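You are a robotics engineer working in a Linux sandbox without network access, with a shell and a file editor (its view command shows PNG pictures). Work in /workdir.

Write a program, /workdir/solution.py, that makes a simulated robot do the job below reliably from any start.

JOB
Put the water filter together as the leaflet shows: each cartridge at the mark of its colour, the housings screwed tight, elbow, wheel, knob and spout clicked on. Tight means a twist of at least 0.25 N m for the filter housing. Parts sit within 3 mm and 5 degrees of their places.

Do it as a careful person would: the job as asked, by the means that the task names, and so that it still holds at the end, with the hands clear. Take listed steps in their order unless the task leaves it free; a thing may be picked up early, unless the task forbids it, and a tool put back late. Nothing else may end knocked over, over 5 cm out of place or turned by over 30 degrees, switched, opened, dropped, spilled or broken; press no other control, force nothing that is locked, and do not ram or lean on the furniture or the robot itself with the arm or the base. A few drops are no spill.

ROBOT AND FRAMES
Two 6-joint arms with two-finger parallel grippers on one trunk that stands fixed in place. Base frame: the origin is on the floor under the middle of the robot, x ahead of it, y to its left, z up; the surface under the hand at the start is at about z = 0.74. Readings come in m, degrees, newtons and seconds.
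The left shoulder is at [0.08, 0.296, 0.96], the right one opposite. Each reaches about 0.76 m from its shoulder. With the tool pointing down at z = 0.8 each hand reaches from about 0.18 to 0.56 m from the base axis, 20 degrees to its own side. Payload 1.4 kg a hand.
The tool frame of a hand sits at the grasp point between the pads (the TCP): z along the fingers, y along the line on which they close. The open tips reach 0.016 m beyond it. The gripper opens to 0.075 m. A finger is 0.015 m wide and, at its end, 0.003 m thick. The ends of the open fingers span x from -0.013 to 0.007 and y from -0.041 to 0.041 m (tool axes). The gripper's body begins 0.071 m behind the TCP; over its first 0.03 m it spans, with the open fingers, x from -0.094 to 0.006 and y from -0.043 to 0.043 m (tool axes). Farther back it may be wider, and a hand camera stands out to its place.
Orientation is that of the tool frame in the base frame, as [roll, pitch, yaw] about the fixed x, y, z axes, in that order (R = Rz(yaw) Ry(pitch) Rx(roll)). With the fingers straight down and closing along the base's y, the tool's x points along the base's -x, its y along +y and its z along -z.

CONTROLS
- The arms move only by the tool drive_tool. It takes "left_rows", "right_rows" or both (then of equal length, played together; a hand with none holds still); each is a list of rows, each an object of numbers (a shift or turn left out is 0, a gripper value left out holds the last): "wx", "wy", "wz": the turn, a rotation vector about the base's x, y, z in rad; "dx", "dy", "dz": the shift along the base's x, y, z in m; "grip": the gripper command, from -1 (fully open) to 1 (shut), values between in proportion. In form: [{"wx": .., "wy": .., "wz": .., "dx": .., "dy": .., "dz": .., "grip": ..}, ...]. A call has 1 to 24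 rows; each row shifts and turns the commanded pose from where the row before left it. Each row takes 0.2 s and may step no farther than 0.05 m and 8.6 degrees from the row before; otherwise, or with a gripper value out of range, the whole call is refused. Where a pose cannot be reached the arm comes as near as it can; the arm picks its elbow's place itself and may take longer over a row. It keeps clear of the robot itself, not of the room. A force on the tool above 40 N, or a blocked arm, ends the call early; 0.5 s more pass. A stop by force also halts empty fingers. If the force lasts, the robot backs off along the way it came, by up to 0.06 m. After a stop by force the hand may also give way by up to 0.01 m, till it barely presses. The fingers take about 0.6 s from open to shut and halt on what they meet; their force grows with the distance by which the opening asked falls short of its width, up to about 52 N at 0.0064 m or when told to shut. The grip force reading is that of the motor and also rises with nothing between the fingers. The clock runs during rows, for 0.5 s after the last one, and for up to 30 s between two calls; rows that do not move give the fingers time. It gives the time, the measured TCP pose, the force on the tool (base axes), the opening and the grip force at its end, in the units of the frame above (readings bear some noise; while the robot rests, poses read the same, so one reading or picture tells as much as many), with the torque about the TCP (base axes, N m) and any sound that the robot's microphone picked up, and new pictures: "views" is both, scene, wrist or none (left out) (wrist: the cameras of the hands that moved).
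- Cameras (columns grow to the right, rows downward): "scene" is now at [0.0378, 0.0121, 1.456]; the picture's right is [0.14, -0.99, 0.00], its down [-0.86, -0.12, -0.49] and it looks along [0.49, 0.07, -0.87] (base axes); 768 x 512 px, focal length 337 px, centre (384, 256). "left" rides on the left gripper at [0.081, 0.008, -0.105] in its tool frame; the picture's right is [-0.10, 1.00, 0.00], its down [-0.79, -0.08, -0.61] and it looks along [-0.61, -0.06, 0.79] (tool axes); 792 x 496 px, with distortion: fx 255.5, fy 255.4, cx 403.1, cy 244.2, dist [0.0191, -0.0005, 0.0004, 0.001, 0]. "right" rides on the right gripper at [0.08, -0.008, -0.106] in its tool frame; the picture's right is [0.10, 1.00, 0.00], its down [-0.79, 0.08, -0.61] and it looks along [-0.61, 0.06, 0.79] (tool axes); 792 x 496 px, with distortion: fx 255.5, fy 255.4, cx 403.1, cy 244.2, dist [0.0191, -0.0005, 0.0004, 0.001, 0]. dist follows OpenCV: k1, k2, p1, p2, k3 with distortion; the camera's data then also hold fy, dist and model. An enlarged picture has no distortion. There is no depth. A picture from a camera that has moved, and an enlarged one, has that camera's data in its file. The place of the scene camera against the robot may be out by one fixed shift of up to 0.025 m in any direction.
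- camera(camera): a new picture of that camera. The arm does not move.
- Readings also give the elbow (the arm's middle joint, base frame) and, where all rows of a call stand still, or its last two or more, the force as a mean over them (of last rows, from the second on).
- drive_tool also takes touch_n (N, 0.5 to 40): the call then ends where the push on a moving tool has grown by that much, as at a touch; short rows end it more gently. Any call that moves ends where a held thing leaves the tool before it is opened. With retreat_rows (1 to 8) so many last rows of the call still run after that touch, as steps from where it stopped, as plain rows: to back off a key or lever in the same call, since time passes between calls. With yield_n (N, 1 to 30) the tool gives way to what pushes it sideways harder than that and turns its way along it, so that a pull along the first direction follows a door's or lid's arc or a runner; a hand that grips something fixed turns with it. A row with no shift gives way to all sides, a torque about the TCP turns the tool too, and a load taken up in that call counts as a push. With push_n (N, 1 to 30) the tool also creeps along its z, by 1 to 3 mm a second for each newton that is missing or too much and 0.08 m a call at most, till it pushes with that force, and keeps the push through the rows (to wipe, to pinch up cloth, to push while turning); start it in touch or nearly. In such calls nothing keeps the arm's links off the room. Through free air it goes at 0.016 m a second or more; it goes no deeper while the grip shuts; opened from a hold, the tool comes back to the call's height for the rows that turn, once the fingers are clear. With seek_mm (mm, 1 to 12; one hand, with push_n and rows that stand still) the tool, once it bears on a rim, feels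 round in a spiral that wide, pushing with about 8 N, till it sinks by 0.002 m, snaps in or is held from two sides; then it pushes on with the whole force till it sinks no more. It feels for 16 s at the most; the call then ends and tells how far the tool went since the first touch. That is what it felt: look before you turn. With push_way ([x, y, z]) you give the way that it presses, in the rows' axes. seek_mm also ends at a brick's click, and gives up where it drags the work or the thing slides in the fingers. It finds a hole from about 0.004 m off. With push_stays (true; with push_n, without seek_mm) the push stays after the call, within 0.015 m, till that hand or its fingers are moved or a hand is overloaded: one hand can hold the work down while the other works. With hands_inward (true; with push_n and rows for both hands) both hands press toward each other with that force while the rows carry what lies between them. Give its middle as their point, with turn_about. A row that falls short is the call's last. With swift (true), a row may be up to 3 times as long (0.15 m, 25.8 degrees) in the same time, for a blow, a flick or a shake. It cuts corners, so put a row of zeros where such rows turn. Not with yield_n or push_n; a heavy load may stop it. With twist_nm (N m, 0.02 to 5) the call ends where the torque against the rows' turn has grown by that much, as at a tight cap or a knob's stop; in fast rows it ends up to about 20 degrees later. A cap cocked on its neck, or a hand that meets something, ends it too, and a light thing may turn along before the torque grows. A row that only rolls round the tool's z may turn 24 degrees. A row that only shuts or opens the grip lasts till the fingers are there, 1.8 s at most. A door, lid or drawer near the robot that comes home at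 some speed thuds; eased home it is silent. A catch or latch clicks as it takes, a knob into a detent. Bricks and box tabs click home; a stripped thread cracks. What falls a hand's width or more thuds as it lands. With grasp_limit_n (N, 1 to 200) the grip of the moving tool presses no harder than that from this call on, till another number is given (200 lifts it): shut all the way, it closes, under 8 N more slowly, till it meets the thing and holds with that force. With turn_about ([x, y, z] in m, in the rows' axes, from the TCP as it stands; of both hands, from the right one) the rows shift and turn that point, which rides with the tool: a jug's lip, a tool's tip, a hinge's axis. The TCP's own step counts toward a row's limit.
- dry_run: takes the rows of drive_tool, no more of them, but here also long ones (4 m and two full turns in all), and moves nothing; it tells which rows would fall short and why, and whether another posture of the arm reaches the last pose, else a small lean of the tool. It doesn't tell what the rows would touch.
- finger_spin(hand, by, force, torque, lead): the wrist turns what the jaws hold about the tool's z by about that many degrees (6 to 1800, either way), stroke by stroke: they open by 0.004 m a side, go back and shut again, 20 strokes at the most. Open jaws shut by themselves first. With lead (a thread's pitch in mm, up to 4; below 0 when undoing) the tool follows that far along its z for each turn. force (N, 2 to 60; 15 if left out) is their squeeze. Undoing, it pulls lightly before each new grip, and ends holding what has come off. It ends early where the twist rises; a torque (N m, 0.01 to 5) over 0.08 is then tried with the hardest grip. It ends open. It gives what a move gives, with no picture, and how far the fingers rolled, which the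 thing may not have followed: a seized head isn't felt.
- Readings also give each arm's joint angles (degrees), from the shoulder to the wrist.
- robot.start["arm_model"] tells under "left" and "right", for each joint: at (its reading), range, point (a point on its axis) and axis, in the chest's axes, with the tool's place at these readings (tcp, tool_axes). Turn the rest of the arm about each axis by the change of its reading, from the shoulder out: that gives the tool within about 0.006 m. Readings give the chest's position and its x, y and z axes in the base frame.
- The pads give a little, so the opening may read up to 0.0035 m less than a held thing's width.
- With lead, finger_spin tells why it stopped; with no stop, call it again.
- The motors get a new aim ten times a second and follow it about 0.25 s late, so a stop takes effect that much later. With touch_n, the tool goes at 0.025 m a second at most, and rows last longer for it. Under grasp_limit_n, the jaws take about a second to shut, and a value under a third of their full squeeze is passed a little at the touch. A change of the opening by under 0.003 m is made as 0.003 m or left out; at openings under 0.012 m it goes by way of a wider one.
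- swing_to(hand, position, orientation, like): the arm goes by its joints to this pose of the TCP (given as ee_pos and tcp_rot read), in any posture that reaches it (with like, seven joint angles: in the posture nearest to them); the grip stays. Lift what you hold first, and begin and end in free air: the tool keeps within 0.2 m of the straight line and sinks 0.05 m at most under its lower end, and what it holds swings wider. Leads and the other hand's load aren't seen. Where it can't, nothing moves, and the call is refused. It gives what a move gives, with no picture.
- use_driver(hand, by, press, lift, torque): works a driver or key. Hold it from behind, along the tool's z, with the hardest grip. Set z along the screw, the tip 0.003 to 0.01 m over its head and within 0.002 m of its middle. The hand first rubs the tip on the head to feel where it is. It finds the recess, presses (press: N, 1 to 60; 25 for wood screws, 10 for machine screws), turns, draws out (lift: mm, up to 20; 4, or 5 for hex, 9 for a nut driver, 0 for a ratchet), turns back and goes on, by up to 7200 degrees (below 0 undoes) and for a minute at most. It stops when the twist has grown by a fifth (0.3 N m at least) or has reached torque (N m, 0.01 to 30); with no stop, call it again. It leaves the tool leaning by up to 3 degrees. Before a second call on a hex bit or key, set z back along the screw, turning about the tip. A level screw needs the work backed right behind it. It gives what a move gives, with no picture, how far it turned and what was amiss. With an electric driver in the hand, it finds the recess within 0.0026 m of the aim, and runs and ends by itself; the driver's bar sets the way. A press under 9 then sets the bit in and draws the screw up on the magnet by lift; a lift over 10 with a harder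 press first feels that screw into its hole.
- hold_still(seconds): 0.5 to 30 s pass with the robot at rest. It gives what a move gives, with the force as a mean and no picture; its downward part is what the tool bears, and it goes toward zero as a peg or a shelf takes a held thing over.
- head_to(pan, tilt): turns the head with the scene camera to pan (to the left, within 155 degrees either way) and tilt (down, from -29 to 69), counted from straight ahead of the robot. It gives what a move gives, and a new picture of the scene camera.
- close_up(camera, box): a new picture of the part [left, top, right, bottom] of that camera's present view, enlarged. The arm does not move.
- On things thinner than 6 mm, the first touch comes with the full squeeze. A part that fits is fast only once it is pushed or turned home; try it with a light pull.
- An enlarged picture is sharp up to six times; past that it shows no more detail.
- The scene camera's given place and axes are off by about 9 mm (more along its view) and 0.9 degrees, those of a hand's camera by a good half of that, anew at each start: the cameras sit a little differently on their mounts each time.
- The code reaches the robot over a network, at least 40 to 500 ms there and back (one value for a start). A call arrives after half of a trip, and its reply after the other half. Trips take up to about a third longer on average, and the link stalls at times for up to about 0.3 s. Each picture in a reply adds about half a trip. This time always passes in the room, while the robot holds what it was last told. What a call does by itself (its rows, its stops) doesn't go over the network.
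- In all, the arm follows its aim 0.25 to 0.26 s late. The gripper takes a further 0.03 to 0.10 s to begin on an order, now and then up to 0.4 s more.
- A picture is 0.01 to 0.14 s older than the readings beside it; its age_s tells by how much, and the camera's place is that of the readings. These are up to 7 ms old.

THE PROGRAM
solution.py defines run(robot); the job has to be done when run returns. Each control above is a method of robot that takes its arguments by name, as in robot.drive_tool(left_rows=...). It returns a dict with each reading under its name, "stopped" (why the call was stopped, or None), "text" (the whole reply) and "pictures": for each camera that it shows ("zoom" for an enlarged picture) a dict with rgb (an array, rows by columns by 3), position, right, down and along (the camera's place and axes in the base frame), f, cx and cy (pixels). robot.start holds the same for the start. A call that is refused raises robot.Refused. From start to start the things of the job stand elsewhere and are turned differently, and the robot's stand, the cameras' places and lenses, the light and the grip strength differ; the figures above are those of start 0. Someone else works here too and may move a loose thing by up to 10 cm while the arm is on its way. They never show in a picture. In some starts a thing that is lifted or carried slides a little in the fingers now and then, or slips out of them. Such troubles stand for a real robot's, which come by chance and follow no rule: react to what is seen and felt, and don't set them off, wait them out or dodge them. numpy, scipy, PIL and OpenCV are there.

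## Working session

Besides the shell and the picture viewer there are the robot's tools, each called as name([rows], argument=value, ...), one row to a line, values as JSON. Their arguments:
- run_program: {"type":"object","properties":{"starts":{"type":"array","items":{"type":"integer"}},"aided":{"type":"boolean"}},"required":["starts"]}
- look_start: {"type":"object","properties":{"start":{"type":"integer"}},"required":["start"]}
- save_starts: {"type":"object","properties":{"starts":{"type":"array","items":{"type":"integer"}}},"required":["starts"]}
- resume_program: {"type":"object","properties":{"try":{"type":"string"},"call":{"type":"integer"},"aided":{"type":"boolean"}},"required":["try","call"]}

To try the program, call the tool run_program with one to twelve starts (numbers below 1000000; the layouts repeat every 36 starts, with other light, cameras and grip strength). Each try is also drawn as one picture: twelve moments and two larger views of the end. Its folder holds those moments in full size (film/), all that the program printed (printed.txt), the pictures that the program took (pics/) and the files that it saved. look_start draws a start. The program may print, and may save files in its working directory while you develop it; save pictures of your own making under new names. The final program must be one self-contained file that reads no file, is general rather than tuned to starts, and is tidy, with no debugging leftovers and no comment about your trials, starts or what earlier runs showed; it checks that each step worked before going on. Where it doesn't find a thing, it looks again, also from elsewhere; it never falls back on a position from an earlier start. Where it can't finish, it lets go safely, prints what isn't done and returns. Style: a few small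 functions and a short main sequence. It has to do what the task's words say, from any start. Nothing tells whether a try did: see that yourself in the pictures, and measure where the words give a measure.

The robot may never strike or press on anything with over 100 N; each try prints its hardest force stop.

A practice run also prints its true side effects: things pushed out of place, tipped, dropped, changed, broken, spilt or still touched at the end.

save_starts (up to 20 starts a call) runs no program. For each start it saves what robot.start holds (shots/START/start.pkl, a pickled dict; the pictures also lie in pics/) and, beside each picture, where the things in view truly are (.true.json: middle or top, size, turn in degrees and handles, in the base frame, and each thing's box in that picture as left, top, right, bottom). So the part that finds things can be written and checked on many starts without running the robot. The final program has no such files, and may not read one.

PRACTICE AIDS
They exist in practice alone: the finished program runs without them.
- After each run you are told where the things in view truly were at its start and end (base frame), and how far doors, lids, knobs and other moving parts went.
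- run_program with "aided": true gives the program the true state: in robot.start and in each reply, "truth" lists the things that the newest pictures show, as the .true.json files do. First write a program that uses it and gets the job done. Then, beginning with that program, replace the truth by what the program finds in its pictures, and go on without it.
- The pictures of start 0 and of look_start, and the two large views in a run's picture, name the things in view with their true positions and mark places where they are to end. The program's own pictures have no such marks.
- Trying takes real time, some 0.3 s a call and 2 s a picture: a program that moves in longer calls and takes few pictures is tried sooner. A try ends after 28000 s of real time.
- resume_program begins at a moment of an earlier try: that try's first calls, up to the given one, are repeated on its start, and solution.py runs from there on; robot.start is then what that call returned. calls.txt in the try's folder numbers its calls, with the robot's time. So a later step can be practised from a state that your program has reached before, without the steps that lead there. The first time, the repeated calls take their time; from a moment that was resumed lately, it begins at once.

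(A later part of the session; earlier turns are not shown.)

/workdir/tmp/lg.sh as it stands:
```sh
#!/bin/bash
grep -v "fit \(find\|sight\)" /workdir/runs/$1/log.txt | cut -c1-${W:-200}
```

```bash
cd /workdir && cat src/parts.py src/survey.py
```

```text
# ---------------------------------------------------------------- the kit (sizes in mm, z up as mounted)

DECK = 35
NECKS = (-100, -15, 70)
# Colours are lightness, red less green and blue less green, in logs and counted from the table's.
WHITE, BLACK, GREY, WOOD = (0.45, 0.13, -0.11), (-0.8, 0.1, -0.06), (-0.1, 0.12, -0.07), (-0.2, 0.37, -0.41)
LEAF, NAVY, SCARLET, LEMON = (-0.5, -0.41, -0.46), (-0.65, -0.14, 0.23), (-0.46, 0.75, -0.34), (-0.05, 0.3, -0.95)
UPRIGHT, INVERTED, ON_SIDE = rx(np.radians([0, 180, 90]))


class Kind:
    """A sort of thing: its shape, its colour at some dots, the ways it can lie and the ways to hold it."""

    def __init__(self, name, shape, colour, dots, lies=(UPRIGHT,), grips=(), round_=False, blanks=np.zeros((0, 3))):
        self.name, self.shape, self.colour, self.round = name, shape, np.array(colour), round_
        self.dots, self.blanks, self.corners = np.array(dots) * MM, np.array(blanks) * MM, shape.corners()
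        self.middle = (self.corners.min(0) + self.corners.max(0)) / 2
        self.radius = norm(self.corners - self.middle).max()
        self.lies = [pose(R, np.r_[-(R @ self.middle)[:2], -(self.corners @ R[2]).min()]) for R in lies]
        self.grips, self.large = list(grips), self.radius > 0.12

    def layings(self, count):
        """Its poses on a level surface, turned in so many ways where that makes a difference."""
        return np.vstack([pose(rz(circle(1 if self.round and abs(lie[2, 2]) > 0.9 else count))) @ lie for lie in self.lies])


class Grip:
    """A way to hold: the pads' point `pad` lies at `at`, the tool's axes are R, and the jaws close to `width`."""

    def __init__(self, at, R, pad, width, cost=0.0, play=18):
        self.T = shift(*at) @ pose(R) @ shift(-pad[0], 0, -pad[1])
        self.width, self.opening, self.cost = width * MM, min(75, width + play) * MM, cost
        self.at, self.pad = np.array(at) * MM, np.array([pad[0], 0, pad[1]]) * MM


def grips(at, pad, width, leans, headings=(0,), **more):
    return [Grip(at, tool_axes(h * DEG, lean * DEG), pad, width, **more) for h in headings for lean in leans]


def blind(lean):
    """The cost of a lean at which a tall thing hides its own foot from the hand's camera."""
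    return 0.7 * (-60 < lean < -15)


def on_flanks(along_x, along_z):
    """The two ways in which a flat thing lies, sloping by so much along its x and z as it gets thinner."""
    return [rx(side * math.pi / 2) @ turn_onto(np.array([along_x, side, along_z]), np.array([0, side, 0])) for side in (1, -1)]


def hoop(radius, *heights):
    return np.vstack([rz(circle(8))[..., 0] * radius + z * UP for z in heights])


def base_kind():
    shape = Shape(box((-198, 198), (-58, 58), (2, DECK - 2))).frame((0, 0, DECK - 5), (195, 55), 2, LIGHT, 1, 5)
    for x, y, r, h in [(x, 0, 5.7, 24) for x in NECKS] + [(-170, 28, 4.8, 14), (-170, -28, 2.8, 8), (160, -28, 3.8, 12)]:
        at = shift(x, y, DECK)
        shape.lathe([(0, 0), (r, 0), (r, h - 1.2), (r - 1.2, h), (0, h)], DARK, at).solids.append(Tube(0, h - 1, r, at=at))
    for x in NECKS:
        at = shift(x, 0, DECK)
        shape.lathe([(23, 16), (20.3, 16), (20.3, 0)], LIGHT, at, {1: LIGHT}).solids.append(Tube(-2, 16, 23, 20.3, at))
        shape.frame((x, -46, DECK + 0.2), (17, 7), 1, DARK)
    at = shift(160, 30, DECK)
    shape.lathe([(12, 0), (12, 22), (8, 22), (7, 21)], ANY, at, {1: ANY, 2: ANY}).solids.append(Tube(-2, 22, 12, at=at))
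    dots = np.r_[lattice((-190, -140, -57, 28, 120, 188), (-48, 0, 48), DECK)]
    blanks = np.r_[lattice((-222, 222), (-40, 0, 40), DECK), lattice((-150, -50, 50, 150), (-90, 90), DECK / 2)]
    return Kind("base", shape, WHITE, dots, blanks=blanks)


def leaflet_kind():
    def on_sheet(xs, heights):
        return lattice(xs, 0, heights) @ rx(30 * DEG)

    shape = Shape(Block(np.r_[lattice((-212, 212), (1, 200), 0), on_sheet((-212, 212), 300) + (0, 1, 0)]))
    shape.line((-208, 0, 0), (208, 0, 0), -UP, YELLOW)
    for side in (-1, 1):
        shape.line(*on_sheet(211 * side, (3, 130)), (side, 0, 0), YELLOW)
    dots = np.r_[on_sheet(np.linspace(-200, 200, 9), 9), on_sheet((-200, 200), (45, 90, 130))]
    blanks = np.r_[lattice(np.linspace(-200, 200, 7), -16, 0), on_sheet((-226, 226), (10, 50, 90))]
    return Kind("leaflet", shape, WHITE, dots, blanks=blanks)


def rest_kind():
    shape = Shape(box((-135, 135), (-22, 22), (0, 4)), *[box((-135, 135), ys, (0, 13.9)) for ys in ((-15, -9), (9, 15))])
    shape.frame((0, 0, 4), (135, 22), 3, YELLOW, 1).frame((0, 0, 0), (135, 22), 3, YELLOW, -1)
    return Kind("seal rest", shape, WOOD, lattice((-128, -90, -45, 0, 45, 90, 128), (-12, 0, 12), 14),
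                blanks=lattice((-148, 148), (-15, 15), 5))


def block_kind():
    shape = Shape(Tube(0, 33, 40)).lathe([(0, 0), (40, 0), (40, 33), (0, 33)], YELLOW, creases={2: ANY})
    return Kind("spout block", shape, WOOD, np.r_[hoop(33, 33), hoop(40, 15)], round_=True)


def ring_kind():
    shape = Shape(Tube(0, 3.5, 29.3, 25.3)).lathe([(25.3, 3.5), (25.3, 0), (29.5, 0), (29.5, 3.5), (25.3, 3.5), (25.3, 0)], RED)
    ways = [way for y in (27.4, -27.4) for pad, cost in (((2.5, 12), 0), ((3, 14.8), 1))
            for way in grips((0, y, 2), pad, 4, range(0, 51, 10), cost=cost, play=9)]
    return Kind("ring", shape, SCARLET, hoop(27.4, 3.5), grips=ways, round_=True)


def cartridge_kind(name, colour, cue):
    profile = [(6.3, 10), (6.3, 2), (8, 0), (18.9, 0), (18.9, 6), (18.3, 6), (18.3, 84), (18.9, 84), (18.9, 90), (8, 90), (6.3, 88), (6.3, 80)]
    shape = Shape(Tube(0, 90, 18.4, 8)).lathe(profile, cue, creases={1: ANY, 3: ANY, 8: ANY, 10: LIGHT}, skip=(4, 5, 6, 7))
    ways = [way for lean in range(-60, 76, 15) for way in grips((0, 0, 68), (-3, 0), 36, [lean], cost=blind(lean))]
    ways += grips((0, 0, 85), (1, 11), 37, (63, 66, 69, 72, 75), cost=1.5)
    return Kind(name, shape, colour, np.r_[hoop(18, 10, 45, 80), hoop(13, 0, 90)], (UPRIGHT, ON_SIDE), ways, True)


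def housing_kind():
    shape = Shape(Tube(0, 16, 28.7, 24), Tube(16, 97, 27.7, 24), Tube(94, 98, 27), Tube(98, 118.5, 18.3))
    shape.lathe([(26.8, 2), (26.8, 0), (28.9, 0), (28.9, 16.2)], BLUE).band(28.9, 16.2, -1, BLUE)
    shape.lathe([(28.8, 16.2), (27.8, 94.3)], ANY).band(27.7, 94.3, 1, BLUE)
    shape.lathe([(27.7, 94.3), (27.7, 97.4), (27, 98.9), (18.5, 98.9), (18.5, 117.5), (17.3, 119), (0, 119)], BLUE)
    ways = [way for lean in range(-120, 121, 15)
            for way in grips((0, 0, 76), (-3, 0), 56, [lean], cost=max(0, lean - 60) / 25 + blind(lean))]
    ways += grips((0, 0, 55), (2, 11.5), 56, (-135, -120, -105, -90, 90, 105, 120, 135), cost=4, play=12)
    return Kind("housing", shape, NAVY, np.r_[hoop(28, 8, 97), hoop(18.5, 110), hoop(10, 120)], (UPRIGHT, ON_SIDE, INVERTED), ways, True)


def dial_kind(name, colour, cue, r, h, pads):
    shape = Shape(Tube(0, h - 0.5, r)).lathe([(0, 0), (r, 0), (r, h - 1.4), (r - 1.2, h), (0, h)], cue, creases={3: ANY})
    ways = [way for z, pad, cost in pads for way in grips((0, 0, z), pad, 2 * r, range(-60, 91, 10), cost=cost)]
    return Kind(name, shape, colour, np.r_[hoop(0.7 * r, 0, h), hoop(r, h / 2)], (UPRIGHT, INVERTED, ON_SIDE), ways, True)


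def elbow_kind():
    at = shift(0, 0, 25) @ pose(ry(math.pi / 2))
    shape = Shape(Tube(0, 33, 9.5, 6.4), Tube(12, 33, 9.5), Tube(0, 20, 8, at=at), Tube(20, 24, 6.4, at=at))
    shape.lathe([(5.1, 10), (5.1, 1.4), (6.4, 0), (9.5, 0), (9.5, 32.2), (7.7, 34), (0, 34)], ANY, creases={1: ANY, 3: ANY})
    shape.lathe([(8, 6), (8, 20), (6.4, 20), (6.4, 24), (3.4, 24), (3.4, 22)], ANY, at, {4: LIGHT})
    ways = grips((7.25, 0, 25), (1, 10), 33.5, (-90, -75, -60, -42, -30, -15, 0, 15, 30, 45, 55, 62, 75, 90), (90, -90))
    ways += grips((2, 0, 24), (-2, 4), 19, range(-60, 61, 15), (0, 180))
    ways += grips((7.25, 0, 25), (1, 10), 33.5, [55], (85.4, -85.4)) + grips((7.25, 0, 25), (1, 10), 33.5, [-42], (94.6, -94.6))
    lies = on_flanks(-0.08, 0)
    ways += [Grip((0, 0, 17), lie.T @ tool_axes(h * DEG, lean * DEG), (2, 11), 34)
             for lie in lies for h in (0, 180) for lean in (0, 15, 30, 45)]
    dots = np.r_[hoop(9.5, 4, 17, 30), apply(at, hoop(8, 12, 19) * MM) / MM]
    return Kind("elbow", shape, GREY, dots, (*lies, UPRIGHT), ways)


def spout_kind():
    shape = Shape(Tube(0, 40, 6), Tube(40, 66, 9), Tube(66, 126, 4))
    shape.lathe([(0, 0), (6, 0), (6, 40), (9, 40), (9, 66), (4, 70), (4, 126)], ANY, skip=(5,))
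    arch = [*((40, 0, 125.7) - 40 * ry(circle(16)[:9])[..., 0]), np.array([80, 0, 111])]
    for a, b in zip(arch, arch[1:]):
        at = pose(ry(math.atan2(*(b - a)[::2])), a * MM)
        shape.lathe([(4, 0), (4, norm(b - a))], ANY, at).solids.append(Tube(0, norm(b - a), 4, at=at))
    shape.lathe([(0, 0), (4, 0), (4, 2)], ANY, shift(*arch[-1]))
    ways = grips((0, 0, 54), (-3, 3), 18, (-30, -15, 50, 60, 68, 75), range(0, 360, 5))
    ways += grips((0, 0, 54), (0, 10), 18, (60, 68, 75, 90), (90, -90), cost=0.3)
    ways += grips((0, 0, 88), (-3, 3), 8, (66, 72, 78, 85), range(0, 360, 5), cost=1.5)
    ways += grips((0, 0, 88), (0, 10), 8, (72, 85), (90, -90), cost=1.8)
    return Kind("spout", shape, GREY, np.r_[hoop(9, 50, 60), hoop(4, 85, 110), arch + lattice(0, 4.5, 0), arch - lattice(0, 4.5, 0)], on_flanks(-0.045, -0.032), ways)


BASE, LEAFLET, REST, BLOCK = base_kind(), leaflet_kind(), rest_kind(), block_kind()
RING, HOUSING, ELBOW, SPOUT = ring_kind(), housing_kind(), elbow_kind(), spout_kind()
CARTRIDGES = [cartridge_kind("white cartridge", WHITE, ANY), cartridge_kind("black cartridge", BLACK, DARK),
              cartridge_kind("green cartridge", LEAF, GREEN)]
WHEEL = dial_kind("wheel", LEMON, YELLOW, 13.7, 13, [(8, (2, 12), 0)])
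KNOB = dial_kind("knob", BLACK, DARK, 14.7, 22, [(13, (0, 8), 0), (15, (1, 10), 0.3)])
# Ways to turn a part that stands on its seat, and to push a ring down with a fingertip on either side of its neck.
CAP_GRIPS = grips((0, 0, 113.5), (0, 8), 37.4, (20, 30, 40, 50), range(0, 360, 15), play=15)
SWIVEL_GRIPS = SPOUT.grips + grips((80, 0, 119), (0, 8), 8, (30, 45, 60, 75), range(0, 360, 15), cost=0.3, play=32)
RING_PUSHES = [way for turn in range(-45, 46, 15)
               for way in grips((0, 0, 4.5), (0, 16), 51, (0, 15, 30), (turn, turn + 180), cost=abs(turn) / 15, play=0)]


def finger_shape(width):
    """The fingers' edges as the hand's camera sees them, in the tool's frame."""
    shape = Shape()
    for side in (1, -1):
        back = [(6.2, side * (width / 2 + t), z) for z, t in zip((9, 2, -8, -16, -26, -36, -46), (3.7, 5.1, 6.6, 9.1, 13.4, 17.6, 21.8))]
        face = [(x, side * (width / 2 - 0.8 - x * 0.058), z) for x, z in ((-2, 13.2), (-6, 11.9), (-11, 7.8), (-17, 3.7), (-25, -5.2), (-35, -16.9))]
        for chain, out in ((back, side), (face, -side)):
            for a, b in zip(chain, chain[1:]):
                shape.line(a, b, (0, out, 0), DARK)
        shape.line((6.2, side * (width / 2 + 0.4), 15.2), (6.2, side * (width / 2 + 2), 15.2), (1, 0, 1), DARK)
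    return shape


# A finger in sections from tip to root: z, the x where it ends on its far side, and its thickness.
FINGER = [(16, 0, 3), (9, -11, 4), (-8, -28, 7), (-28, -46, 14.5), (-48, -62, 23)]
PALM = Shape(box((-85, -3), (-43, 43), (-85, -65)), box((-92, -73), (-18, 18), (-115, -85)),
             Tube(-195, -85, 29, at=shift(-44, 0, 0)), box((-20, 55), (-14, 14), (-130, -112)))


def jaws_shape(width):
    shape = Shape()
    for side in (1, -1):
        rings = [[(x, side * (width / 2 + y), z) for x, y in ((6.5, -0.5), (6.5, t + 0.5), (far, -0.5), (far, t * 0.7))]
                 for z, far, t in FINGER]
        shape.solids += [Block(a + b) for a, b in zip(rings, rings[1:])]
        shape.solids.append(box((-94, 6), (side * width / 2, side * (width / 2 + 26)), (-65, -48)))
    return shape


def hand_probes():
    """Balls that wrap the hand: place, side of the finger that each rides on, and radius."""
    balls = []
    for side in (1, -1):
        for z in (16, 12, 6, -1, -8, -18, -28, -38, -48):
            far, t = [np.interp(-z, *np.array(FINGER)[:, [0, k]].T * [[-1], [1]]) for k in (1, 2)]
            for x in np.linspace(6.2, far, 2 + int(-far / 14)):
                balls += [(x, side * y, z, side, max(0, -z * 0.04)) for y in (0, t * (1 - 0.3 * (6.2 - x) / (6.2 - far)))]
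        balls += [(x, side * y, -58, side, 8) for x in np.linspace(-87, -1, 8) for y in (7, 17)]
    balls += [(x, y, -76, 0, 12) for x in np.linspace(-80, -8, 5) for y in np.linspace(-32, 32, 5)]
    balls += [(-44, 0, z, 0, 33) for z in (-110, -140, -170)] + [(-80, 0, -100, 0, 23)]
    balls += [(x, 0, -121, 0, 12) for x in (0, 20, 40, 60)] + [(88, y, -117, 0, 20) for y in (-7, 7)]
    balls = np.array(balls, float)
    return balls[:, :3] * MM, balls[:, 3], balls[:, 4] * MM


PROBES, PROBE_SIDES, PROBE_RADII = hand_probes()


# ---------------------------------------------------------------- finding things

TINT = np.array([[1 / 3, 1, 0], [1 / 3, -1, -1], [1 / 3, 0, 1]], np.float32)


class Thing:
    """One thing of the kit. Its pose counts from its carrier: the base, the arm that holds it, or nothing."""

    def __init__(self, cell, kind):
        self.cell, self.kind, self.seat, self.origin = cell, kind, None, None
        self.forget()

    def forget(self):
        self.carrier, self.local, self.fast = None, None, False

    @property
    def X(self):
        return self.frame() @ self.local

    def frame(self):
        return np.eye(4) if self.carrier is None else self.carrier.tool() if isinstance(self.carrier, Arm) else self.carrier.X

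    def put(self, X, carrier=None):
        self.carrier = carrier
        self.local = inv(self.frame()) @ X

    @property
    def middle(self):
        return apply(self.X, self.kind.middle)

    @property
    def body(self):
        return self.kind.shape, self.X


def tints(view):
    """Each pixel's colour as counted from the table's."""
    spots = lattice(np.arange(0.24, 0.76, 0.02), np.arange(-0.56, 0.57, 0.02), TABLE)
    colours = sample(view.log, view.pixels(spots[view.shows(spots)])[None])[0]
    blueness = colours[:, 2] - colours[:, 0]
    table = np.median(colours[blueness >= np.percentile(blueness, 55)], 0)
    return (view.log - table) @ TINT


def likeness(tint, colour):
    """From 0 to 1, how near tints come to a colour."""
    tolerance = np.r_[0.33, [0.025 + 0.22 * norm(colour[1:])] * 2] + [0, 0.015, 0.015] * np.array(colour[0] < -0.7)
    return np.exp(-0.5 * (((tint - colour) / tolerance) ** 2).sum(-1)).astype(np.float32)


def table_top(view):
    """The table's outline, as far as the view shows it."""
    spots = np.stack(np.meshgrid(np.arange(0.05, 1.0, 0.01), np.arange(-0.9, 0.9, 0.01), TABLE, indexing="ij"), -1)[:, :, 0]
    tint = sample(tints(view), view.pixels(spots))
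    plain = (np.abs(tint) < (0.5, 0.05, 0.05)).all(-1) & view.shows(spots)
    plain = cv2.morphologyEx(plain.astype(np.uint8), cv2.MORPH_OPEN, np.ones((3, 3)))
    _, labels, stats, _ = cv2.connectedComponentsWithStats(plain)
    return ConvexHull(spots[(plain > 0) & (stats[labels, cv2.CC_STAT_AREA] > 150)][:, :2]).equations


def inside(outline, points):
    """How far points lie inside an outline."""
    return -(points[..., :2] @ outline[:, :2].T + outline[:, 2]).max(-1)


def colour_map(kind, view, known):
    """From 0 to 1, how like the kind's colour each pixel is; 0 on the known bodies."""
    like = likeness(tints(view), kind.colour)
    for shape, X in known:
        for solid in shape.solids:
            cv2.fillConvexPoly(like, cv2.convexHull(view.pixels(apply(X, solid.corners)).round().astype(np.int32)), 0)
    return cv2.GaussianBlur(like, (0, 0), 0.8)


def seen_dots(kind, X, eye):
    dots = apply(X, kind.dots)
    return dots[~hidden([(kind.shape, X)], dots, eye)]


def proposals(kind, view, spots, like, count):
    """Up to so many poses, at different spots and likeliest first, at which the view has the kind's colour."""
    near = cv2.dilate(like, np.ones((5, 5)))
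    scores, poses = [0.12], [np.zeros((4, 4))]
    for turned in kind.layings(60 if kind.large else 12):
        dots, blanks = seen_dots(kind, turned, view.eye - spots.mean(0)), apply(turned, kind.blanks)
        at = spots[sample(near, view.pixels((spots + dots[len(dots) // 2])[:, None]))[:, 0] > 0.15] if len(dots) > 4 else []
        if len(at):
            values = sample(like, view.pixels(at[:30000, None] + np.r_[dots, blanks]))
            score = values[:, :len(dots)].mean(1) - values[:, len(dots):].sum(1) / max(1, len(blanks))
            best = np.argsort(-score)[:300]
            scores += list(score[best])
            poses += list(pose(p=at[best]) @ turned)
    scores, poses, chosen = np.array(scores), np.array(poses), []
    sights = unit(apply(poses, kind.middle) - view.eye)
    while len(chosen) < count and scores.argmax():
        chosen.append(poses[scores.argmax()])
        apart = norm(sights - sights[scores.argmax()])[1:] * norm(chosen[-1][:3, 3] - view.eye)
        scores[1:][apart < min(0.7 * kind.radius, 0.06)] = 0
    return chosen


def lookalikes(kind, X, view):
    """The ways in which a kind may lie where the view shows something like pose X, each laid on the edges there."""
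    middle, spread = apply(X, kind.middle), doubt(np.array([400, 400, 15]) * kind.radius, (1, 1, 5))
    sight, level, found = middle - view.eye, apply(X, kind.corners)[:, 2].min(), []
    for Y in kind.layings(24):
        height = level + apply(Y, kind.middle)[2]
        pivot = middle + sight * (height - middle[2]) / sight[2]
        Y = pose(p=np.r_[pivot[:2], level]) @ Y
        trace = Trace(view, kind.shape, Y, pivot)
        if len(trace.uv) > 20:
            step, score = search(trace, spread)
            found.append((score, nudged(Y, step, pivot)))
    return [Y for _, Y in sorted(found, key=lambda option: -option[0])[:6]]


class Cell:
    """The robot, and what it knows of the things on the table."""

    def __init__(self, robot):
        self.robot, self.arms, self.outline, self.chance = robot, [], None, np.random.default_rng(0)
        self.arms, self.head = [Arm(self, hand) for hand in SIDE], Head(self)
        new = partial(Thing, self)
        self.base, self.leaflet, self.rest, self.block, self.wheel, self.knob, self.elbow, self.spout = map(
            new, (BASE, LEAFLET, REST, BLOCK, WHEEL, KNOB, ELBOW, SPOUT))
        self.rings, self.cartridges, self.housings = [list(map(new, kinds)) for kinds in ([RING] * 3, CARTRIDGES, [HOUSING] * 3)]
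        self.things = [self.base, self.leaflet, self.rest, self.block, *self.rings, *self.housings, *self.cartridges,
                       self.wheel, self.knob, self.spout, self.elbow]

    def other(self, arm):
        return self.arms[arm is self.arms[0]]

    def bodies(self, *without):
        return [thing.body for thing in self.things if thing.local is not None and thing not in without
                and (thing.carrier is not self.base or self.base.local is not None)]

    def fit(self, thing, guess, views, spread, pivot=None):
        """Fits a thing in views in which other things may hide it."""
        others = self.bodies(thing) if thing is not self.leaflet else []
        pivot = apply(guess, thing.kind.middle) if pivot is None else pivot
        return Fit(thing.kind.shape, guess, [view.behind(others) for view in views], pivot, spread)

    def spots(self, thing):
        """The places where a thing may be: on the table or on top of something, and a part within reach."""
        step = 0.008 if thing.kind.large else 0.006
        spots = lattice(np.arange(0.1, 0.95, step), np.arange(-0.8, 0.8, step), TABLE)
        reach = norm((spots[:, None] - list(FOOT.values()))[..., :2]).min(1)
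        spots = spots[(inside(self.outline, spots) > 0) & (reach < (0.78 if thing.kind.grips else 1))]
        for under, half, height in ((self.rest, (0.14, 0.03), 14), (self.base, (0.2, 0.06), DECK)):
            if under.local is not None and thing.kind.grips:
                spots[(np.abs(apply(inv(under.X), spots)[:, :2]) < half).all(1), 2] += height * MM
        return spots

    def find(self, thing, eye, view):
        """Looks for a thing in a view and checks each likely place in an enlarged one."""
        kind, fits = thing.kind, []
        backdrops = [other for other in self.things if other.kind.large and likeness(other.kind.colour, kind.colour) < 0.15]
        like = colour_map(kind, view, self.bodies(thing, *backdrops) + view.screens)
        places = [[X] for X in proposals(kind, view, self.spots(thing), like, 6)]
        if kind is SPOUT and self.block.local is not None:
            places.insert(0, list(leaning(raised(upright(self.block.X), 4 * MM), circle(24), 4)))
        if kind is SPOUT and thing.seat is not None:
            places.insert(0, list(leaning(self.base.X @ thing.seat, circle(24), 2)))
        for guesses in places:
            close = eye.zoom(np.vstack([apply(X, kind.corners) for X in guesses]), 0.02 + min(0.04, 0.6 * kind.radius))
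            spread = doubt((4, 4, 1.5), (1, 1, 6))
            if kind.large:
                guesses += [guesses[0] @ pose(rz(math.pi))] * (kind is BASE)
                spread = doubt((20, 20, 1.5), (0.5, 0.5, 4)) if self.head.level_known else doubt(12, (1, 1, 3))
            elif len(guesses) == 1:
                guesses = lookalikes(kind, guesses[0], close.behind(self.bodies(thing)))
            for fit in [self.fit(thing, X, [close], spread) for X in guesses]:
                dots = seen_dots(kind, fit.X, view.eye)
                if len(dots) and sample(like, view.pixels(dots)[None]).mean() > 0.1:
                    fits.append(fit)
            if max(map(merit, fits), default=0) > 0.7:
                break
        best = max(fits, key=merit, default=None)
        if best is not None and merit(best) > 0.55:
            thing.put(best.X)
        return best


def leaning(hole, yaw, degrees):
    """The spout's pose in a hole, where it leans towards its outlet."""
    return hole @ pose(rz(yaw)) @ shift(-degrees / 3, 0, 0) @ pose(ry(degrees * DEG))


def merit(fit):
    return fit.share * min(1, fit.count / 60) + 1e-4 * fit.count
```

```bash
cd /workdir && cat src/arm.py src/geom.py; W=170 tmp/lg.sh 034_start249 | grep -v "  fit" | head -120
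```

```text
# ---------------------------------------------------------------- the arms and cameras

ROW_KEYS = ("dx", "dy", "dz", "wx", "wy", "wz")
OPEN = 0.075
STIFFNESS = np.array([80.0, 80, 80, 10, 10, 10])
# What an arm's model may be out by: joint zeros, sag, the foot's pose and the camera's pose.
ARM_DOUBT = np.r_[np.array([1, 1.2, 1.2, 3.5, 3.5, 3.5]) * DEG, np.array([0.15, 0.2, 1, 1.2]) * DEG,
                  [15 * MM] * 3, [0.7 * DEG] * 3, [5 * MM] * 3, [0.5 * DEG] * 3]


class Setback(Exception):
    """A step has gone wrong, and may be tried again."""


class Eye:
    """A camera; its pose is known once the robot has been calibrated."""

    def __init__(self, cell, name):
        self.cell, self.name, self.picture = cell, name, cell.robot.start["pictures"][name]

    def lens(self):
        return Lens(self.picture, self.camera())

    def whole(self):
        return View(self.cell.robot.camera(camera=self.name)["pictures"][self.name], self.camera(), self.screens())

    def zoom(self, points, border, detail=0.3 * MM):
        """An enlarged view of the points and a border round them, with no finer pixels there than `detail`."""
        lens = self.lens()
        uv = lens.pixels(np.vstack([points + border * way for way in (*lens.T[:3, :2].T, *-lens.T[:3, :2].T)])).clip(0, lens.size)
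        finest = detail * lens.f[0] / norm(np.mean(points, 0) - lens.eye)
        size = lens.size * np.clip(max(finest, (np.ptp(uv, axis=0) / lens.size).max()), 1 / 6, 1)
        low = ((uv.min(0) + uv.max(0) - size) / 2).clip(0, lens.size - size)
        if size[0] > 0.85 * lens.size[0]:
            return self.whole()
        reply = self.cell.robot.close_up(camera=self.name, box=[int(v) for v in (*low, *(low + size))])
        return View(reply["pictures"]["zoom"], lens.T, self.screens())

    def screens(self):
        return [body for arm in self.cell.arms for body in arm.bodies()]


class Head(Eye):
    def __init__(self, cell):
        super().__init__(cell, "scene")
        self.mount, self.level_known = np.eye(4), False

    def turn(self, pan, tilt):
        self.picture = self.cell.robot.head_to(pan=pan, tilt=tilt)["pictures"]["scene"]

    def camera(self):
        return camera_pose(self.picture) @ self.mount

    def level(self, X):
        """Corrects the camera's pose so that X, as seen by it, stands level on the table; gives X corrected."""
        C = self.camera()
        fix = nudged(np.eye(4), np.r_[0, 0, 0, rotvec(turn_onto(X[:3, 2], UP))], C[:3, 3])
        fix = raised(fix, TABLE - (fix @ X)[2, 3])
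        self.mount, self.level_known = self.mount @ inv(C) @ fix @ C, True
        return fix @ X


class Arm(Eye):
    """An arm with its hand and camera. Joint angles are those read; poses are the true ones."""

    def __init__(self, cell, hand):
        super().__init__(cell, hand)
        self.errors, self.sightings, self.heard = np.zeros(len(ARM_DOUBT)), [], ""
        self.held = self.way = self.grasp = None
        self.note(cell.robot.start)
        self.aim = self.q
        self.mount = inv(pose_of(cell.robot.start, hand)) @ camera_pose(self.picture)

    def note(self, reply):
        self.q = inverse(self.name, pose_of(reply, self.name))
        self.width, self.squeeze = reply[self.name + "_gripper_width"], reply[self.name + "_gripper_force"]
        self.force, self.torque = np.array(reply[self.name + "_ft_force"]), np.array(reply[self.name + "_ft_torque"])

    def sag(self, q, errors):
        weight = torques(self.name, q, -10 * UP, [-0.044, 0, -0.11])
        return errors[:6] + weight * np.r_[0, errors[6:10], 0]

    def foot(self, errors):
        return nudged(np.eye(4), errors[10:16], FOOT[self.name])

    def tool(self, q=None, errors=None):
        q, errors = self.q if q is None else q, self.errors if errors is None else errors
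        return self.foot(errors) @ forward(self.name, q + self.sag(q, errors))[0]

    def camera(self, q=None, errors=None):
        errors = self.errors if errors is None else errors
        return self.tool(q, errors) @ nudged(self.mount, errors[16:], self.mount[:3, 3])

    def joints(self, T):
        true = inverse(self.name, inv(self.foot(self.errors)) @ T)
        return true - self.sag(true - self.sag(true, self.errors), self.errors)

    def links(self, q):
        """The elbow, wrist and cross joints."""
        return apply(self.foot(self.errors), forward(self.name, q + self.errors[:6])[1][..., 2:5, :])

    def balls(self, q, opening):
        """Balls that wrap the hand, the wrist and the forearm: places and radii."""
        hand = apply(self.tool(q), PROBES + np.multiply.outer(opening, np.outer(PROBE_SIDES, [0, 0.5, 0])))
        mix = np.array([(0.8, 0.2, 0), (0.6, 0.4, 0), (0.4, 0.6, 0), (0.2, 0.8, 0), (0, 1, 0), (0, 0.5, 0.5), (0, 0, 1)])
        return np.concatenate([hand, mix @ self.links(q)], -2), np.r_[PROBE_RADII, [0.055] * 7]

    def bodies(self):
        T, (elbow, wrist, cross) = self.tool(), self.links(self.q)
        limbs = [Tube(-30, norm(b - a) / MM + 30, r, at=pose(turn_onto(UP, b - a), a))
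                 for a, b, r in ((FOOT[self.name], elbow, 60), (elbow, wrist, 50), (wrist, cross, 45))]
        return [(jaws_shape(self.width / MM), T), (PALM, T), (Shape(*limbs), np.eye(4))]

    def sight(self, fit, X, camera, floor, fingers=False):
        """Refines the arm's model by a fit of a thing whose pose X is known."""
        whiten = inv(np.linalg.cholesky(fit.covariance + floor @ floor.T))
        self.sightings.append((self.q, X @ inv(fit.X) @ camera, fit.pivot, whiten, fingers))
        q, seen, pivot, whiten, fingers = map(np.array, zip(*self.sightings))

        def misfit(x):
            errors = x * ARM_DOUBT
            frame = np.where(fingers[:, None, None], inv(self.tool(q, errors)), np.eye(4))
            steps = step_between(seen, frame @ self.camera(q, errors), pivot)
            return np.r_[x, np.einsum("nij,nj->ni", whiten, steps).ravel()]

        self.errors = least_squares(misfit, self.errors / ARM_DOUBT, ftol=1e-4).x * ARM_DOUBT

    def drive(self, path, free=True, grip=None, **guard):
        """Plays joint angles as rows, and gives whether the guard stopped them.

        In free air, the next rows make up for most of what these fell short.
        """
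        for first in range(0, len(path), 24):
            T = forward(self.name, np.vstack([self.aim, path[first:first + 24]]))[0]
            rows = [dict(zip(ROW_KEYS, map(float, step))) for step in step_between(T[:-1], T[1:], T[:-1, :3, 3])]
            if grip is not None:
                rows[0]["grip"] = float(1 - 2 * min(grip, OPEN) / OPEN)
            reply = self.cell.robot.drive_tool(**{self.name + "_rows": rows}, **guard)
            for arm in self.cell.arms:
                arm.note(reply)
            self.aim = self.q if reply["stopped"] else path[first:first + 24][-1]
            self.heard += reply.get("heard") or ""
            if reply["stopped"] and not guard:
                raise Setback(f"the {self.name} arm was stopped: {reply['stopped']}")
            if reply["stopped"]:
                return True
        if free:
            self.aim = self.aim + 0.6 * (self.q - self.aim)
        return False

    def follow(self, path, pace=1.0, **options):
        """Goes smoothly through a dense path of joint angles; pace 1 is the fastest."""
        path = path + np.outer(np.linspace(1, 0, len(path)), self.aim - path[0])
        T = forward(self.name, path)[0]
        step = step_between(T[:-1], T[1:], T[:-1, :3, 3])
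        effort = np.max([norm(step[:, :3]) / 0.045, norm(step[:, 3:]) / 0.135, np.abs(np.diff(path, axis=0)).max(1) / 0.18], 0)
        gone = np.r_[0, np.cumsum(effort / pace + 1e-9)]
        t = np.linspace(0, 1, 2 + int(1.35 * gone[-1]))[1:]
        t = gone[-1] * (t + 0.65 * t * (1 - t) * (2 * t - 1))
        return self.drive(np.array([np.interp(t, gone, column) for column in path.T]).T, **options)

    def line(self, A, B, count=12):
        step = step_between(A, B, A[:3, 3])
        return self.joints(np.array([nudged(A, step * t, A[:3, 3]) for t in np.linspace(0, 1, count)]))

    def glide(self, T, pace=0.25, **options):
        path = self.line(self.tool(), T)
        if margin(path).min() < -0.03:
            raise Setback(f"the {self.name} arm cannot reach there")
        return self.follow(path, pace, **options)

    def settle(self, T, point, within=0.8 * MM, tries=5, vertical=1.0):
        """Brings a point of the tool to where it is at pose T; the joints' friction leaves a new error each time."""
        for _ in range(tries):
            if norm(apply(self.tool() - T, point) * (1, 1, vertical)) < within:
                break
            self.glide(T)

    def straining(self, T, point, force):
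        """The joint angles to aim at so that the soft joints exert a force at a point of the tool, at pose T."""
        q = self.joints(T)
        return q + torques(self.name, q, np.asarray(force)[..., None, :], point) / STIFFNESS

    def press(self, T, point, *forces):
        self.follow(through(self.aim, *self.straining(T, point, forces)), 0.4, free=False)

    def jaws(self, opening):
        self.drive(self.aim[None], False, opening)
import copy
import itertools
import math
from contextlib import suppress
from functools import partial

import cv2
import numpy as np
from scipy.optimize import least_squares
from scipy.spatial import ConvexHull
from scipy.spatial.transform import Rotation

# ---------------------------------------------------------------- geometry (most of it also takes stacks)

UP = np.array([0.0, 0.0, 1.0])
MM, DEG = 0.001, math.pi / 180
TABLE = 0.74
inv = np.linalg.inv


def norm(v):
    return np.linalg.norm(v, axis=-1)


def unit(v):
    v = np.asarray(v, float)
    return v / (norm(v)[..., None] + 1e-12)


def about(axis, angle):
    angle, i, j = np.asarray(angle, float), (axis + 1) % 3, (axis + 2) % 3
    R = np.zeros(angle.shape + (3, 3))
    R[..., axis, axis] = 1
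    R[..., i, i] = R[..., j, j] = np.cos(angle)
    R[..., j, i], R[..., i, j] = np.sin(angle), -np.sin(angle)
    return R


rx, ry, rz = (partial(about, axis) for axis in range(3))


def rot(w):
    return cv2.Rodrigues(np.asarray(w, float))[0]


def rotvec(R):
    return Rotation.from_matrix(R).as_rotvec()


def pose(R=np.eye(3), p=(0, 0, 0)):
    p = np.asarray(p, float)
    T = np.zeros(np.broadcast_shapes(R.shape[:-2], p.shape[:-1]) + (4, 4))
    T[..., :3, :3], T[..., :3, 3], T[..., 3, 3] = R, p, 1
    return T


def shift(x, y, z):
    """A shift given in mm."""
    return pose(p=np.array([x, y, z]) * MM)


def raised(T, height):
    return pose(p=UP * height) @ T


def upright(T):
    """Pose T without its tilt."""
    return pose(rz(bearing(T[:3, 0])), T[:3, 3])


def apply(T, points):
    points = np.asarray(points, float)
    return points @ T[..., :3, :3].swapaxes(-1, -2) + (T[..., :3, 3] if points.ndim == 1 else T[..., None, :3, 3])


def nudged(T, step, pivot):
    """T shifted by step[:3] and turned by step[3:] about the pivot."""
    R = rot(step[3:])
    return pose(R, pivot + step[:3] - R @ pivot) @ T


def step_between(A, B, pivot):
    """The step with which nudged() takes A to B."""
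    D = B @ inv(A)
    moved = np.einsum("...ij,...j->...i", D[..., :3, :3], pivot) + D[..., :3, 3]
    return np.concatenate([moved - pivot, rotvec(D[..., :3, :3])], -1)


def wrap(a):
    return (a + math.pi) % (2 * math.pi) - math.pi


def bearing(v):
    return np.arctan2(v[..., 1], v[..., 0])


def angle_between(a, b):
    return math.atan2(norm(np.cross(a, b)), np.dot(a, b))


def turn_onto(a, b):
    """The shortest rotation that takes direction a to direction b."""
    return rot(unit(np.cross(a, b) + 1e-9) * angle_between(a, b))


def circle(count):
    return np.arange(count) * 2 * math.pi / count


def tool_axes(heading, lean=0.0):
    """Fingers down and closing level, their tips leaning towards the heading, away from the camera."""
    return rz(heading) @ ry(-np.asarray(lean)) @ np.diag([-1.0, 1.0, -1.0])


# ---------------------------------------------------------------- arm kinematics

SIDE = {"left": 1, "right": -1}
FOOT = {hand: np.array([0.06, 0.3 * side, 0.96]) for hand, side in SIDE.items()}
UPPER, FORE, FORE_BEND = 0.264, math.hypot(0.245, 0.06), math.atan2(0.06, 0.245)
WRIST, HAND = 0.074, np.array([0.044, 0.0, 0.1663])
TOOL0 = np.array([[0.0, 0, 1], [0, 1, 0], [-1, 0, 0]])
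Q_LOW = np.radians([-140, -88, 2, -88, -88, -118])
Q_HIGH = np.radians([140, 118, 175, 88, 88, 118])


def forward(hand, q):
    """The tool's pose, and a point and the axis of each joint."""
    q = np.moveaxis(q, -1, 0)
    A = rz(q[0])
    shoulder = FOOT[hand] + 0.02 * A[..., 0]
    elbow = shoulder + UPPER * (A @ ry(q[1]))[..., 2]
    B = A @ ry(q[1] + q[2] - math.pi / 2)
    wrist = elbow + B @ [0.245, 0, 0.06]
    C = B @ ry(q[3])
    cross = wrist + WRIST * C[..., 0]
    R = C @ rz(q[4]) @ rx(q[5]) @ TOOL0
    points = np.stack([shoulder - 0.02 * A[..., 0], shoulder, elbow, wrist, cross, cross], -2)
    axes = np.stack([A[..., 2], A[..., 1], A[..., 1], A[..., 1], C[..., 2], R[..., 2]], -2)
    return pose(R, cross + R @ HAND), points, axes


def inverse(hand, T):
    """Joint angles for a tool pose, elbow up; beyond the arm's length the elbow comes out straight."""
    R = T[..., :3, :3]
    w = T[..., :3, 3] - R @ HAND - FOOT[hand]
    heading = bearing(w)
    M = rz(-heading) @ R @ TOOL0.T
    pitch = np.arctan2(-M[..., 2, 0], M[..., 0, 0])
    r = norm(w[..., :2]) - 0.02 - WRIST * np.cos(pitch)
    z = w[..., 2] + WRIST * np.sin(pitch)
    bend = np.arccos(((r * r + z * z - UPPER ** 2 - FORE ** 2) / (2 * UPPER * FORE)).clip(-1, 1))
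    shoulder = np.arctan2(r, z) - np.arctan2(FORE * np.sin(bend), UPPER + FORE * np.cos(bend))
    elbow = bend + FORE_BEND
    return np.stack([heading, shoulder, elbow, wrap(pitch - shoulder - elbow + math.pi / 2),
                     np.arcsin(M[..., 1, 0].clip(-1, 1)), np.arctan2(-M[..., 1, 2], M[..., 1, 1])], -1)


def margin(q):
    """How far (rad) the nearest joint is from its stop, or the elbow from straight."""
    return np.minimum(np.minimum(q - Q_LOW, Q_HIGH - q).min(-1), (q[..., 2] - FORE_BEND) * 0.5 - 0.12)


def torques(hand, q, force, point):
    """The joint torques that exert a force at a point of the tool."""
    T, points, axes = forward(hand, q)
    return (np.cross(apply(T, point)[..., None, :] - points, force) * axes).sum(-1)


def pose_of(reading, hand):
    R = Rotation.from_euler("xyz", reading[hand + "_tcp_rot"], degrees=True).as_matrix()
    return pose(R, reading[hand + "_ee_pos"])
[2 10s] gone [] [] ['base', 'leaflet', 'seal rest', 'spout block', 'ring', 'ring', 'ring', 'housing', 'housing', 'housing', 'white cartridge', 'black cartridge', 'green c
[83 136s] marks [[0.41, 0.15, -0.15], [-0.9, 0.12, -0.09], [-0.28, -0.43, -0.49]]
[83 136s] checkpoint 0 call 83
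[83 136s] === STEP 0 ring
[99 136s] take ring right h58 l41 [ 0.  27.4  2. ]
[108 165s] gripped ring 2.4 err [-1.03 -1.05 -0.42]
[111 170s] bring True h27 l40 [ 0.62 -0.08  0.8 ]
[115 173s] bring True h27 l40 [ 0.62 -0.08  0.8 ]
[123 180s] lined up off [ 0.56 -0.66  4.46] tilt [-0.06 -0.33 -0.05] F [0.1 1.  0. ] M [-0.01  0.    0.  ] w 2.4
[128 187s] hovers off [-1.53  0.66 -2.18] tilt [ 0.41  0.26 -0.11] F [ 0.2 -0.7 -0.2] M [ 0.04 -0.03 -0.01] w 2.4
[133 192s] inspected off [-1.31  0.73  0.96] tilt [-0.63 -0.38  0.  ] F [ 0.   0.7 -0.3] M [ 0.    0.02 -0.03] w 13.4
[133 192s] checkpoint 1 call 133
[133 192s] === STEP 1 ring
[148 192s] take ring left h-23 l41 [ 0.  27.4  2. ]
[158 227s] gripped ring 2.4 err [-1.59 -0.52  0.04]
[161 232s] bring True h-23 l40 [0.62 0.   0.8 ]
[169 239s] lined up off [0.8  0.17 5.95] tilt [-0.27  0.28 -0.15] F [-1.6  0.4 -0.3] M [-0.04  0.01  0.02] w 2.4
[170 242s] hovers off [-0.57  0.54  0.17] tilt [-0.17  0.25 -0.25] F [ 0.  -0.1  0.1] M [0.03 0.04 0.01] w 2.4
[175 247s] inspected off [0.98 0.39 1.02] tilt [-0.43  0.25  0.  ] F [ 0.3  0.6 -0.9] M [-0.02 -0.02  0.  ] w 13.4
[175 247s] checkpoint 2 call 175
[175 247s] === STEP 2 ring
[189 247s] take ring left h-23 l41 [ 0.  27.4  2. ]
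[197 270s] gripped ring 2.2 err [-1.52  0.01 -0.63]
[200 274s] bring True h-18 l40 [0.63 0.09 0.8 ]
[208 281s] lined up off [-0.52  0.82  3.13] tilt [-0.26 -0.49 -0.26] F [-1.9  0.6 -0.2] M [0.01 0.04 0.  ] w 2.2
[213 289s] hovers off [ 0.41  1.05 -1.53] tilt [ 0.43 -0.01  0.13] F [-5.4  1.5 -0.7] M [-0.03 -0.06  0.02] w 2.2
[218 293s] inspected off [ 0.32  1.08 10.34] tilt [  0.29 -18.79 -61.38] F [1.3 0.5 0.1] M [ 0.01 -0.02  0.01] w 13.3
[218 293s] push down left h-33 l30
[227 307s] pushed [ 2.81  0.21 12.63] [-4.2  1.3  4.1]
[233 313s] inspected off [-5.48 -0.12 13.13] tilt [  25.6   -10.07 -116.38] F [ 6.4 -2.4  0.6] M [ 0.04  0.05 -0.02] w 51.5
[233 313s] push down left h6 l30
[242 327s] pushed [0.67 0.2  0.55] [-1.7  0.9  0.6]
[248 332s] inspected off [-6.27 -0.23 12.79] tilt [  25.63  -10.42 -116.37] F [ 2.7 -0.8 -0.6] M [ 0.01 -0.02 -0.06] w 51.5
[248 332s] push down left h5 l30
[256 344s] pushed [-0.    0.11 -1.27] [-1.2 -0.5  0.6]
[262 348s] inspected off [-6.22 -0.23 12.77] tilt [  25.65  -10.35 -116.37] F [ 6.  -1.8 -0.1] M [-0.02 -0.01 -0.02] w 51.5
[262 348s] SETBACK Setback('the ring hangs on its neck') ['persist', 'mount', 'lay']
[281 361s] push down left h6 l30
[293 389s] pushed [ 0.88 -1.08  3.05] [0.  0.1 0.6]
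[299 394s] inspected off [-6.28 -0.11 12.84] tilt [ 15.34 -18.71 -60.15] F [-1.6 -0.4 -0.9] M [-0.03 -0.02  0.01] w 51.5
[299 394s] push down left h6 l30
[309 408s] pushed [ 0.96 -0.72  1.99] [ 5.9 -2.9 -0.2]
[315 413s] inspected off [-6.24 -0.17 12.79] tilt [  25.6   -10.4  -116.38] F [ 0.1  0.4 -0.9] M [-0.05 -0.01 -0.04] w 51.5
[315 413s] push down left h5 l30
[323 424s] pushed [1.   0.2  0.19] [ 0.5 -0.1  0.7]
[329 429s] inspected off [-6.26 -0.18 12.8 ] tilt [  25.63  -10.42 -116.37] F [ 1.2 -0.4 -0.5] M [-0.01  0.   -0.03] w 51.5
[329 429s] SETBACK Setback('the ring hangs on its neck') ['persist', 'mount', 'lay']
[348 442s] push down left h5 l30
[359 469s] pushed [ 1.14 -0.59  0.91] [ 0.5 -0.6  1.1]
[365 473s] inspected off [-6.36 -0.05 12.73] tilt [  25.03  -11.29 -116.49] F [-0.5 -1.  -0.7] M [ 0.   -0.02  0.  ] w 51.5
[365 473s] push down left h3 l30
[376 488s] pushed [0.81 0.15 2.39] [ 0.6 -0.1  0.4]
[382 493s] inspected off [-6.3  -0.01 12.81] tilt [ 14.53 -19.16 -60.25] F [ 0.  -0.1 -1. ] M [ 0.02  0.02 -0.04] w 51.5
[382 493s] push down left h3 l30
[390 505s] pushed [ 1.63  0.87 -1.  ] [ 5.5 -2.5  1.1]
[396 510s] inspected off [-6.25 -0.01 12.77] tilt [  25.04  -11.28 -116.5 ] F [ 0.4  0.1 -0.5] M [ 0.   -0.02  0.02] w 51.5
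[396 510s] SETBACK Setback('the ring hangs on its neck') ['persist', 'mount', 'lay']
[415 522s] push down left h3 l30
[424 547s] pushed [ 0.6  -0.6   0.57] [ 1.2 -1.4  0.4]
[430 552s] inspected off [-6.47  2.11 12.7 ] tilt [  9.3  -23.18 -60.91] F [ 7.1 -2.8  0.8] M [ 0.02  0.05 -0.03] w 51.5
[430 552s] push down left h-12 l30
[441 567s] pushed [ 1.33 -0.28  1.69] [ 0.  -0.6 -0.1]
[447 572s] inspected off [-6.08  2.34 12.93] tilt [  22.09  -18.01 -116.96] F [ 1.   0.  -0.3] M [-0.01 -0.01 -0.02] w 51.5
[447 572s] push down left h-12 l30
[458 588s] pushed [ 1.74 -1.19  4.  ] [-0.2  0.7  0.1]
[464 593s] inspected off [-6.12  2.31 12.97] tilt [  9.4  -23.01 -60.89] F [ 2.3 -1.4  0.4] M [-0.01  0.   -0.04] w 51.5
[464 593s] SETBACK Setback('the ring hangs on its neck') ['persist', 'mount', 'lay']
[483 605s] push down left h-12 l30
[494 632s] pushed [ 1.63 -0.84  4.95] [-0.1 -0.7  1. ]
[500 637s] inspected off [-6.09  2.34 12.9 ] tilt [  9.41 -22.99 -60.88] F [ 3.  -0.3 -0.4] M [-0.01  0.   -0.02] w 51.5
[500 637s] push down left h-12 l30
[509 650s] pushed [0.43 0.11 0.16] [0.2 0.6 0.9]
[515 655s] inspected off [-6.1   2.35 12.97] tilt [  9.4  -23.   -60.89] F [ 5.6 -2.   0.3] M [-0.05  0.01  0.  ] w 51.5
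[515 655s] push down left h-12 l30
[525 669s] pushed [0.51 0.73 0.49] [ 1.7 -1.3  1.1]
[531 674s] inspected off [-6.09  2.35 12.95] tilt [  22.04  -18.01 -116.97] F [0.4 0.4 0.4] M [-0.01 -0.01 -0.05] w 51.5
[531 674s] SETBACK Setback('the ring hangs on its neck') ['persist', 'mount', 'lay']
[550 686s] push down left h-12 l30
[562 714s] pushed [ 0.95 -0.4   3.71] [-1.2  0.9  0.7]
[568 718s] inspected off [-6.12  2.35 12.98] tilt [  9.4  -23.   -60.89] F [ 5.1 -2.3 -0.1] M [-0.03  0.02 -0.01] w 51.5
[568 718s] push down left h-12 l30
[577 731s] pushed [ 0.5   0.19 -1.1 ] [0.  0.3 1.6]
[583 736s] inspected off [-6.12  2.34 12.95] tilt [  9.41 -23.   -60.89] F [-2.9  1.1 -1.4] M [ 0.01 -0.05 -0.02] w 51.5
[583 736s] push down left h-12 l30
[591 748s] pushed [ 0.53  0.4  -0.63] [-1.6  0.2  0.4]
[597 752s] inspected off [-6.08  2.37 12.99] tilt [  9.4  -22.98 -60.89] F [ 6.8 -2.3  1.1] M [0.05 0.01 0.  ] w 51.5
[597 752s] SETBACK Setback('the ring hangs on its neck') ['persist', 'mount', 'lay']
[616 765s] push down left h-12 l30
[627 791s] pushed [ 1.33 -0.43  1.65] [-0.2  0.3  1.1]
[633 796s] inspected off [-6.11  2.33 12.94] tilt [  22.04  -18.02 -116.97] F [ 0.7 -0.2 -0.7] M [-0.01 -0.02 -0.01] w 51.5
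[633 796s] push down left h-12 l30
[644 811s] pushed [-0.42  1.77 -1.68] [-6.8  1.9  0.9]
[650 816s] inspected off [-6.08  2.35 12.95] tilt [  9.42 -22.98 -60.89] F [ 0.1  0.5 -0.5] M [-0.01 -0.07 -0.03] w 51.5
[650 816s] push down left h-12 l30
[659 829s] pushed [ 0.11 -0.11  0.37] [-0.3  0.3  0.4]
[665 834s] inspected off [-5.88  2.32 12.76] tilt [  8.85 -22.94 -60.93] F [ 2.3  0.3 -1.3] M [ 0.01 -0.02 -0.01] w 51.5
[665 834s] SETBACK Setback('the ring hangs on its neck') ['persist', 'mount', 'lay']
[671 846s] cpu 70.323794104
```

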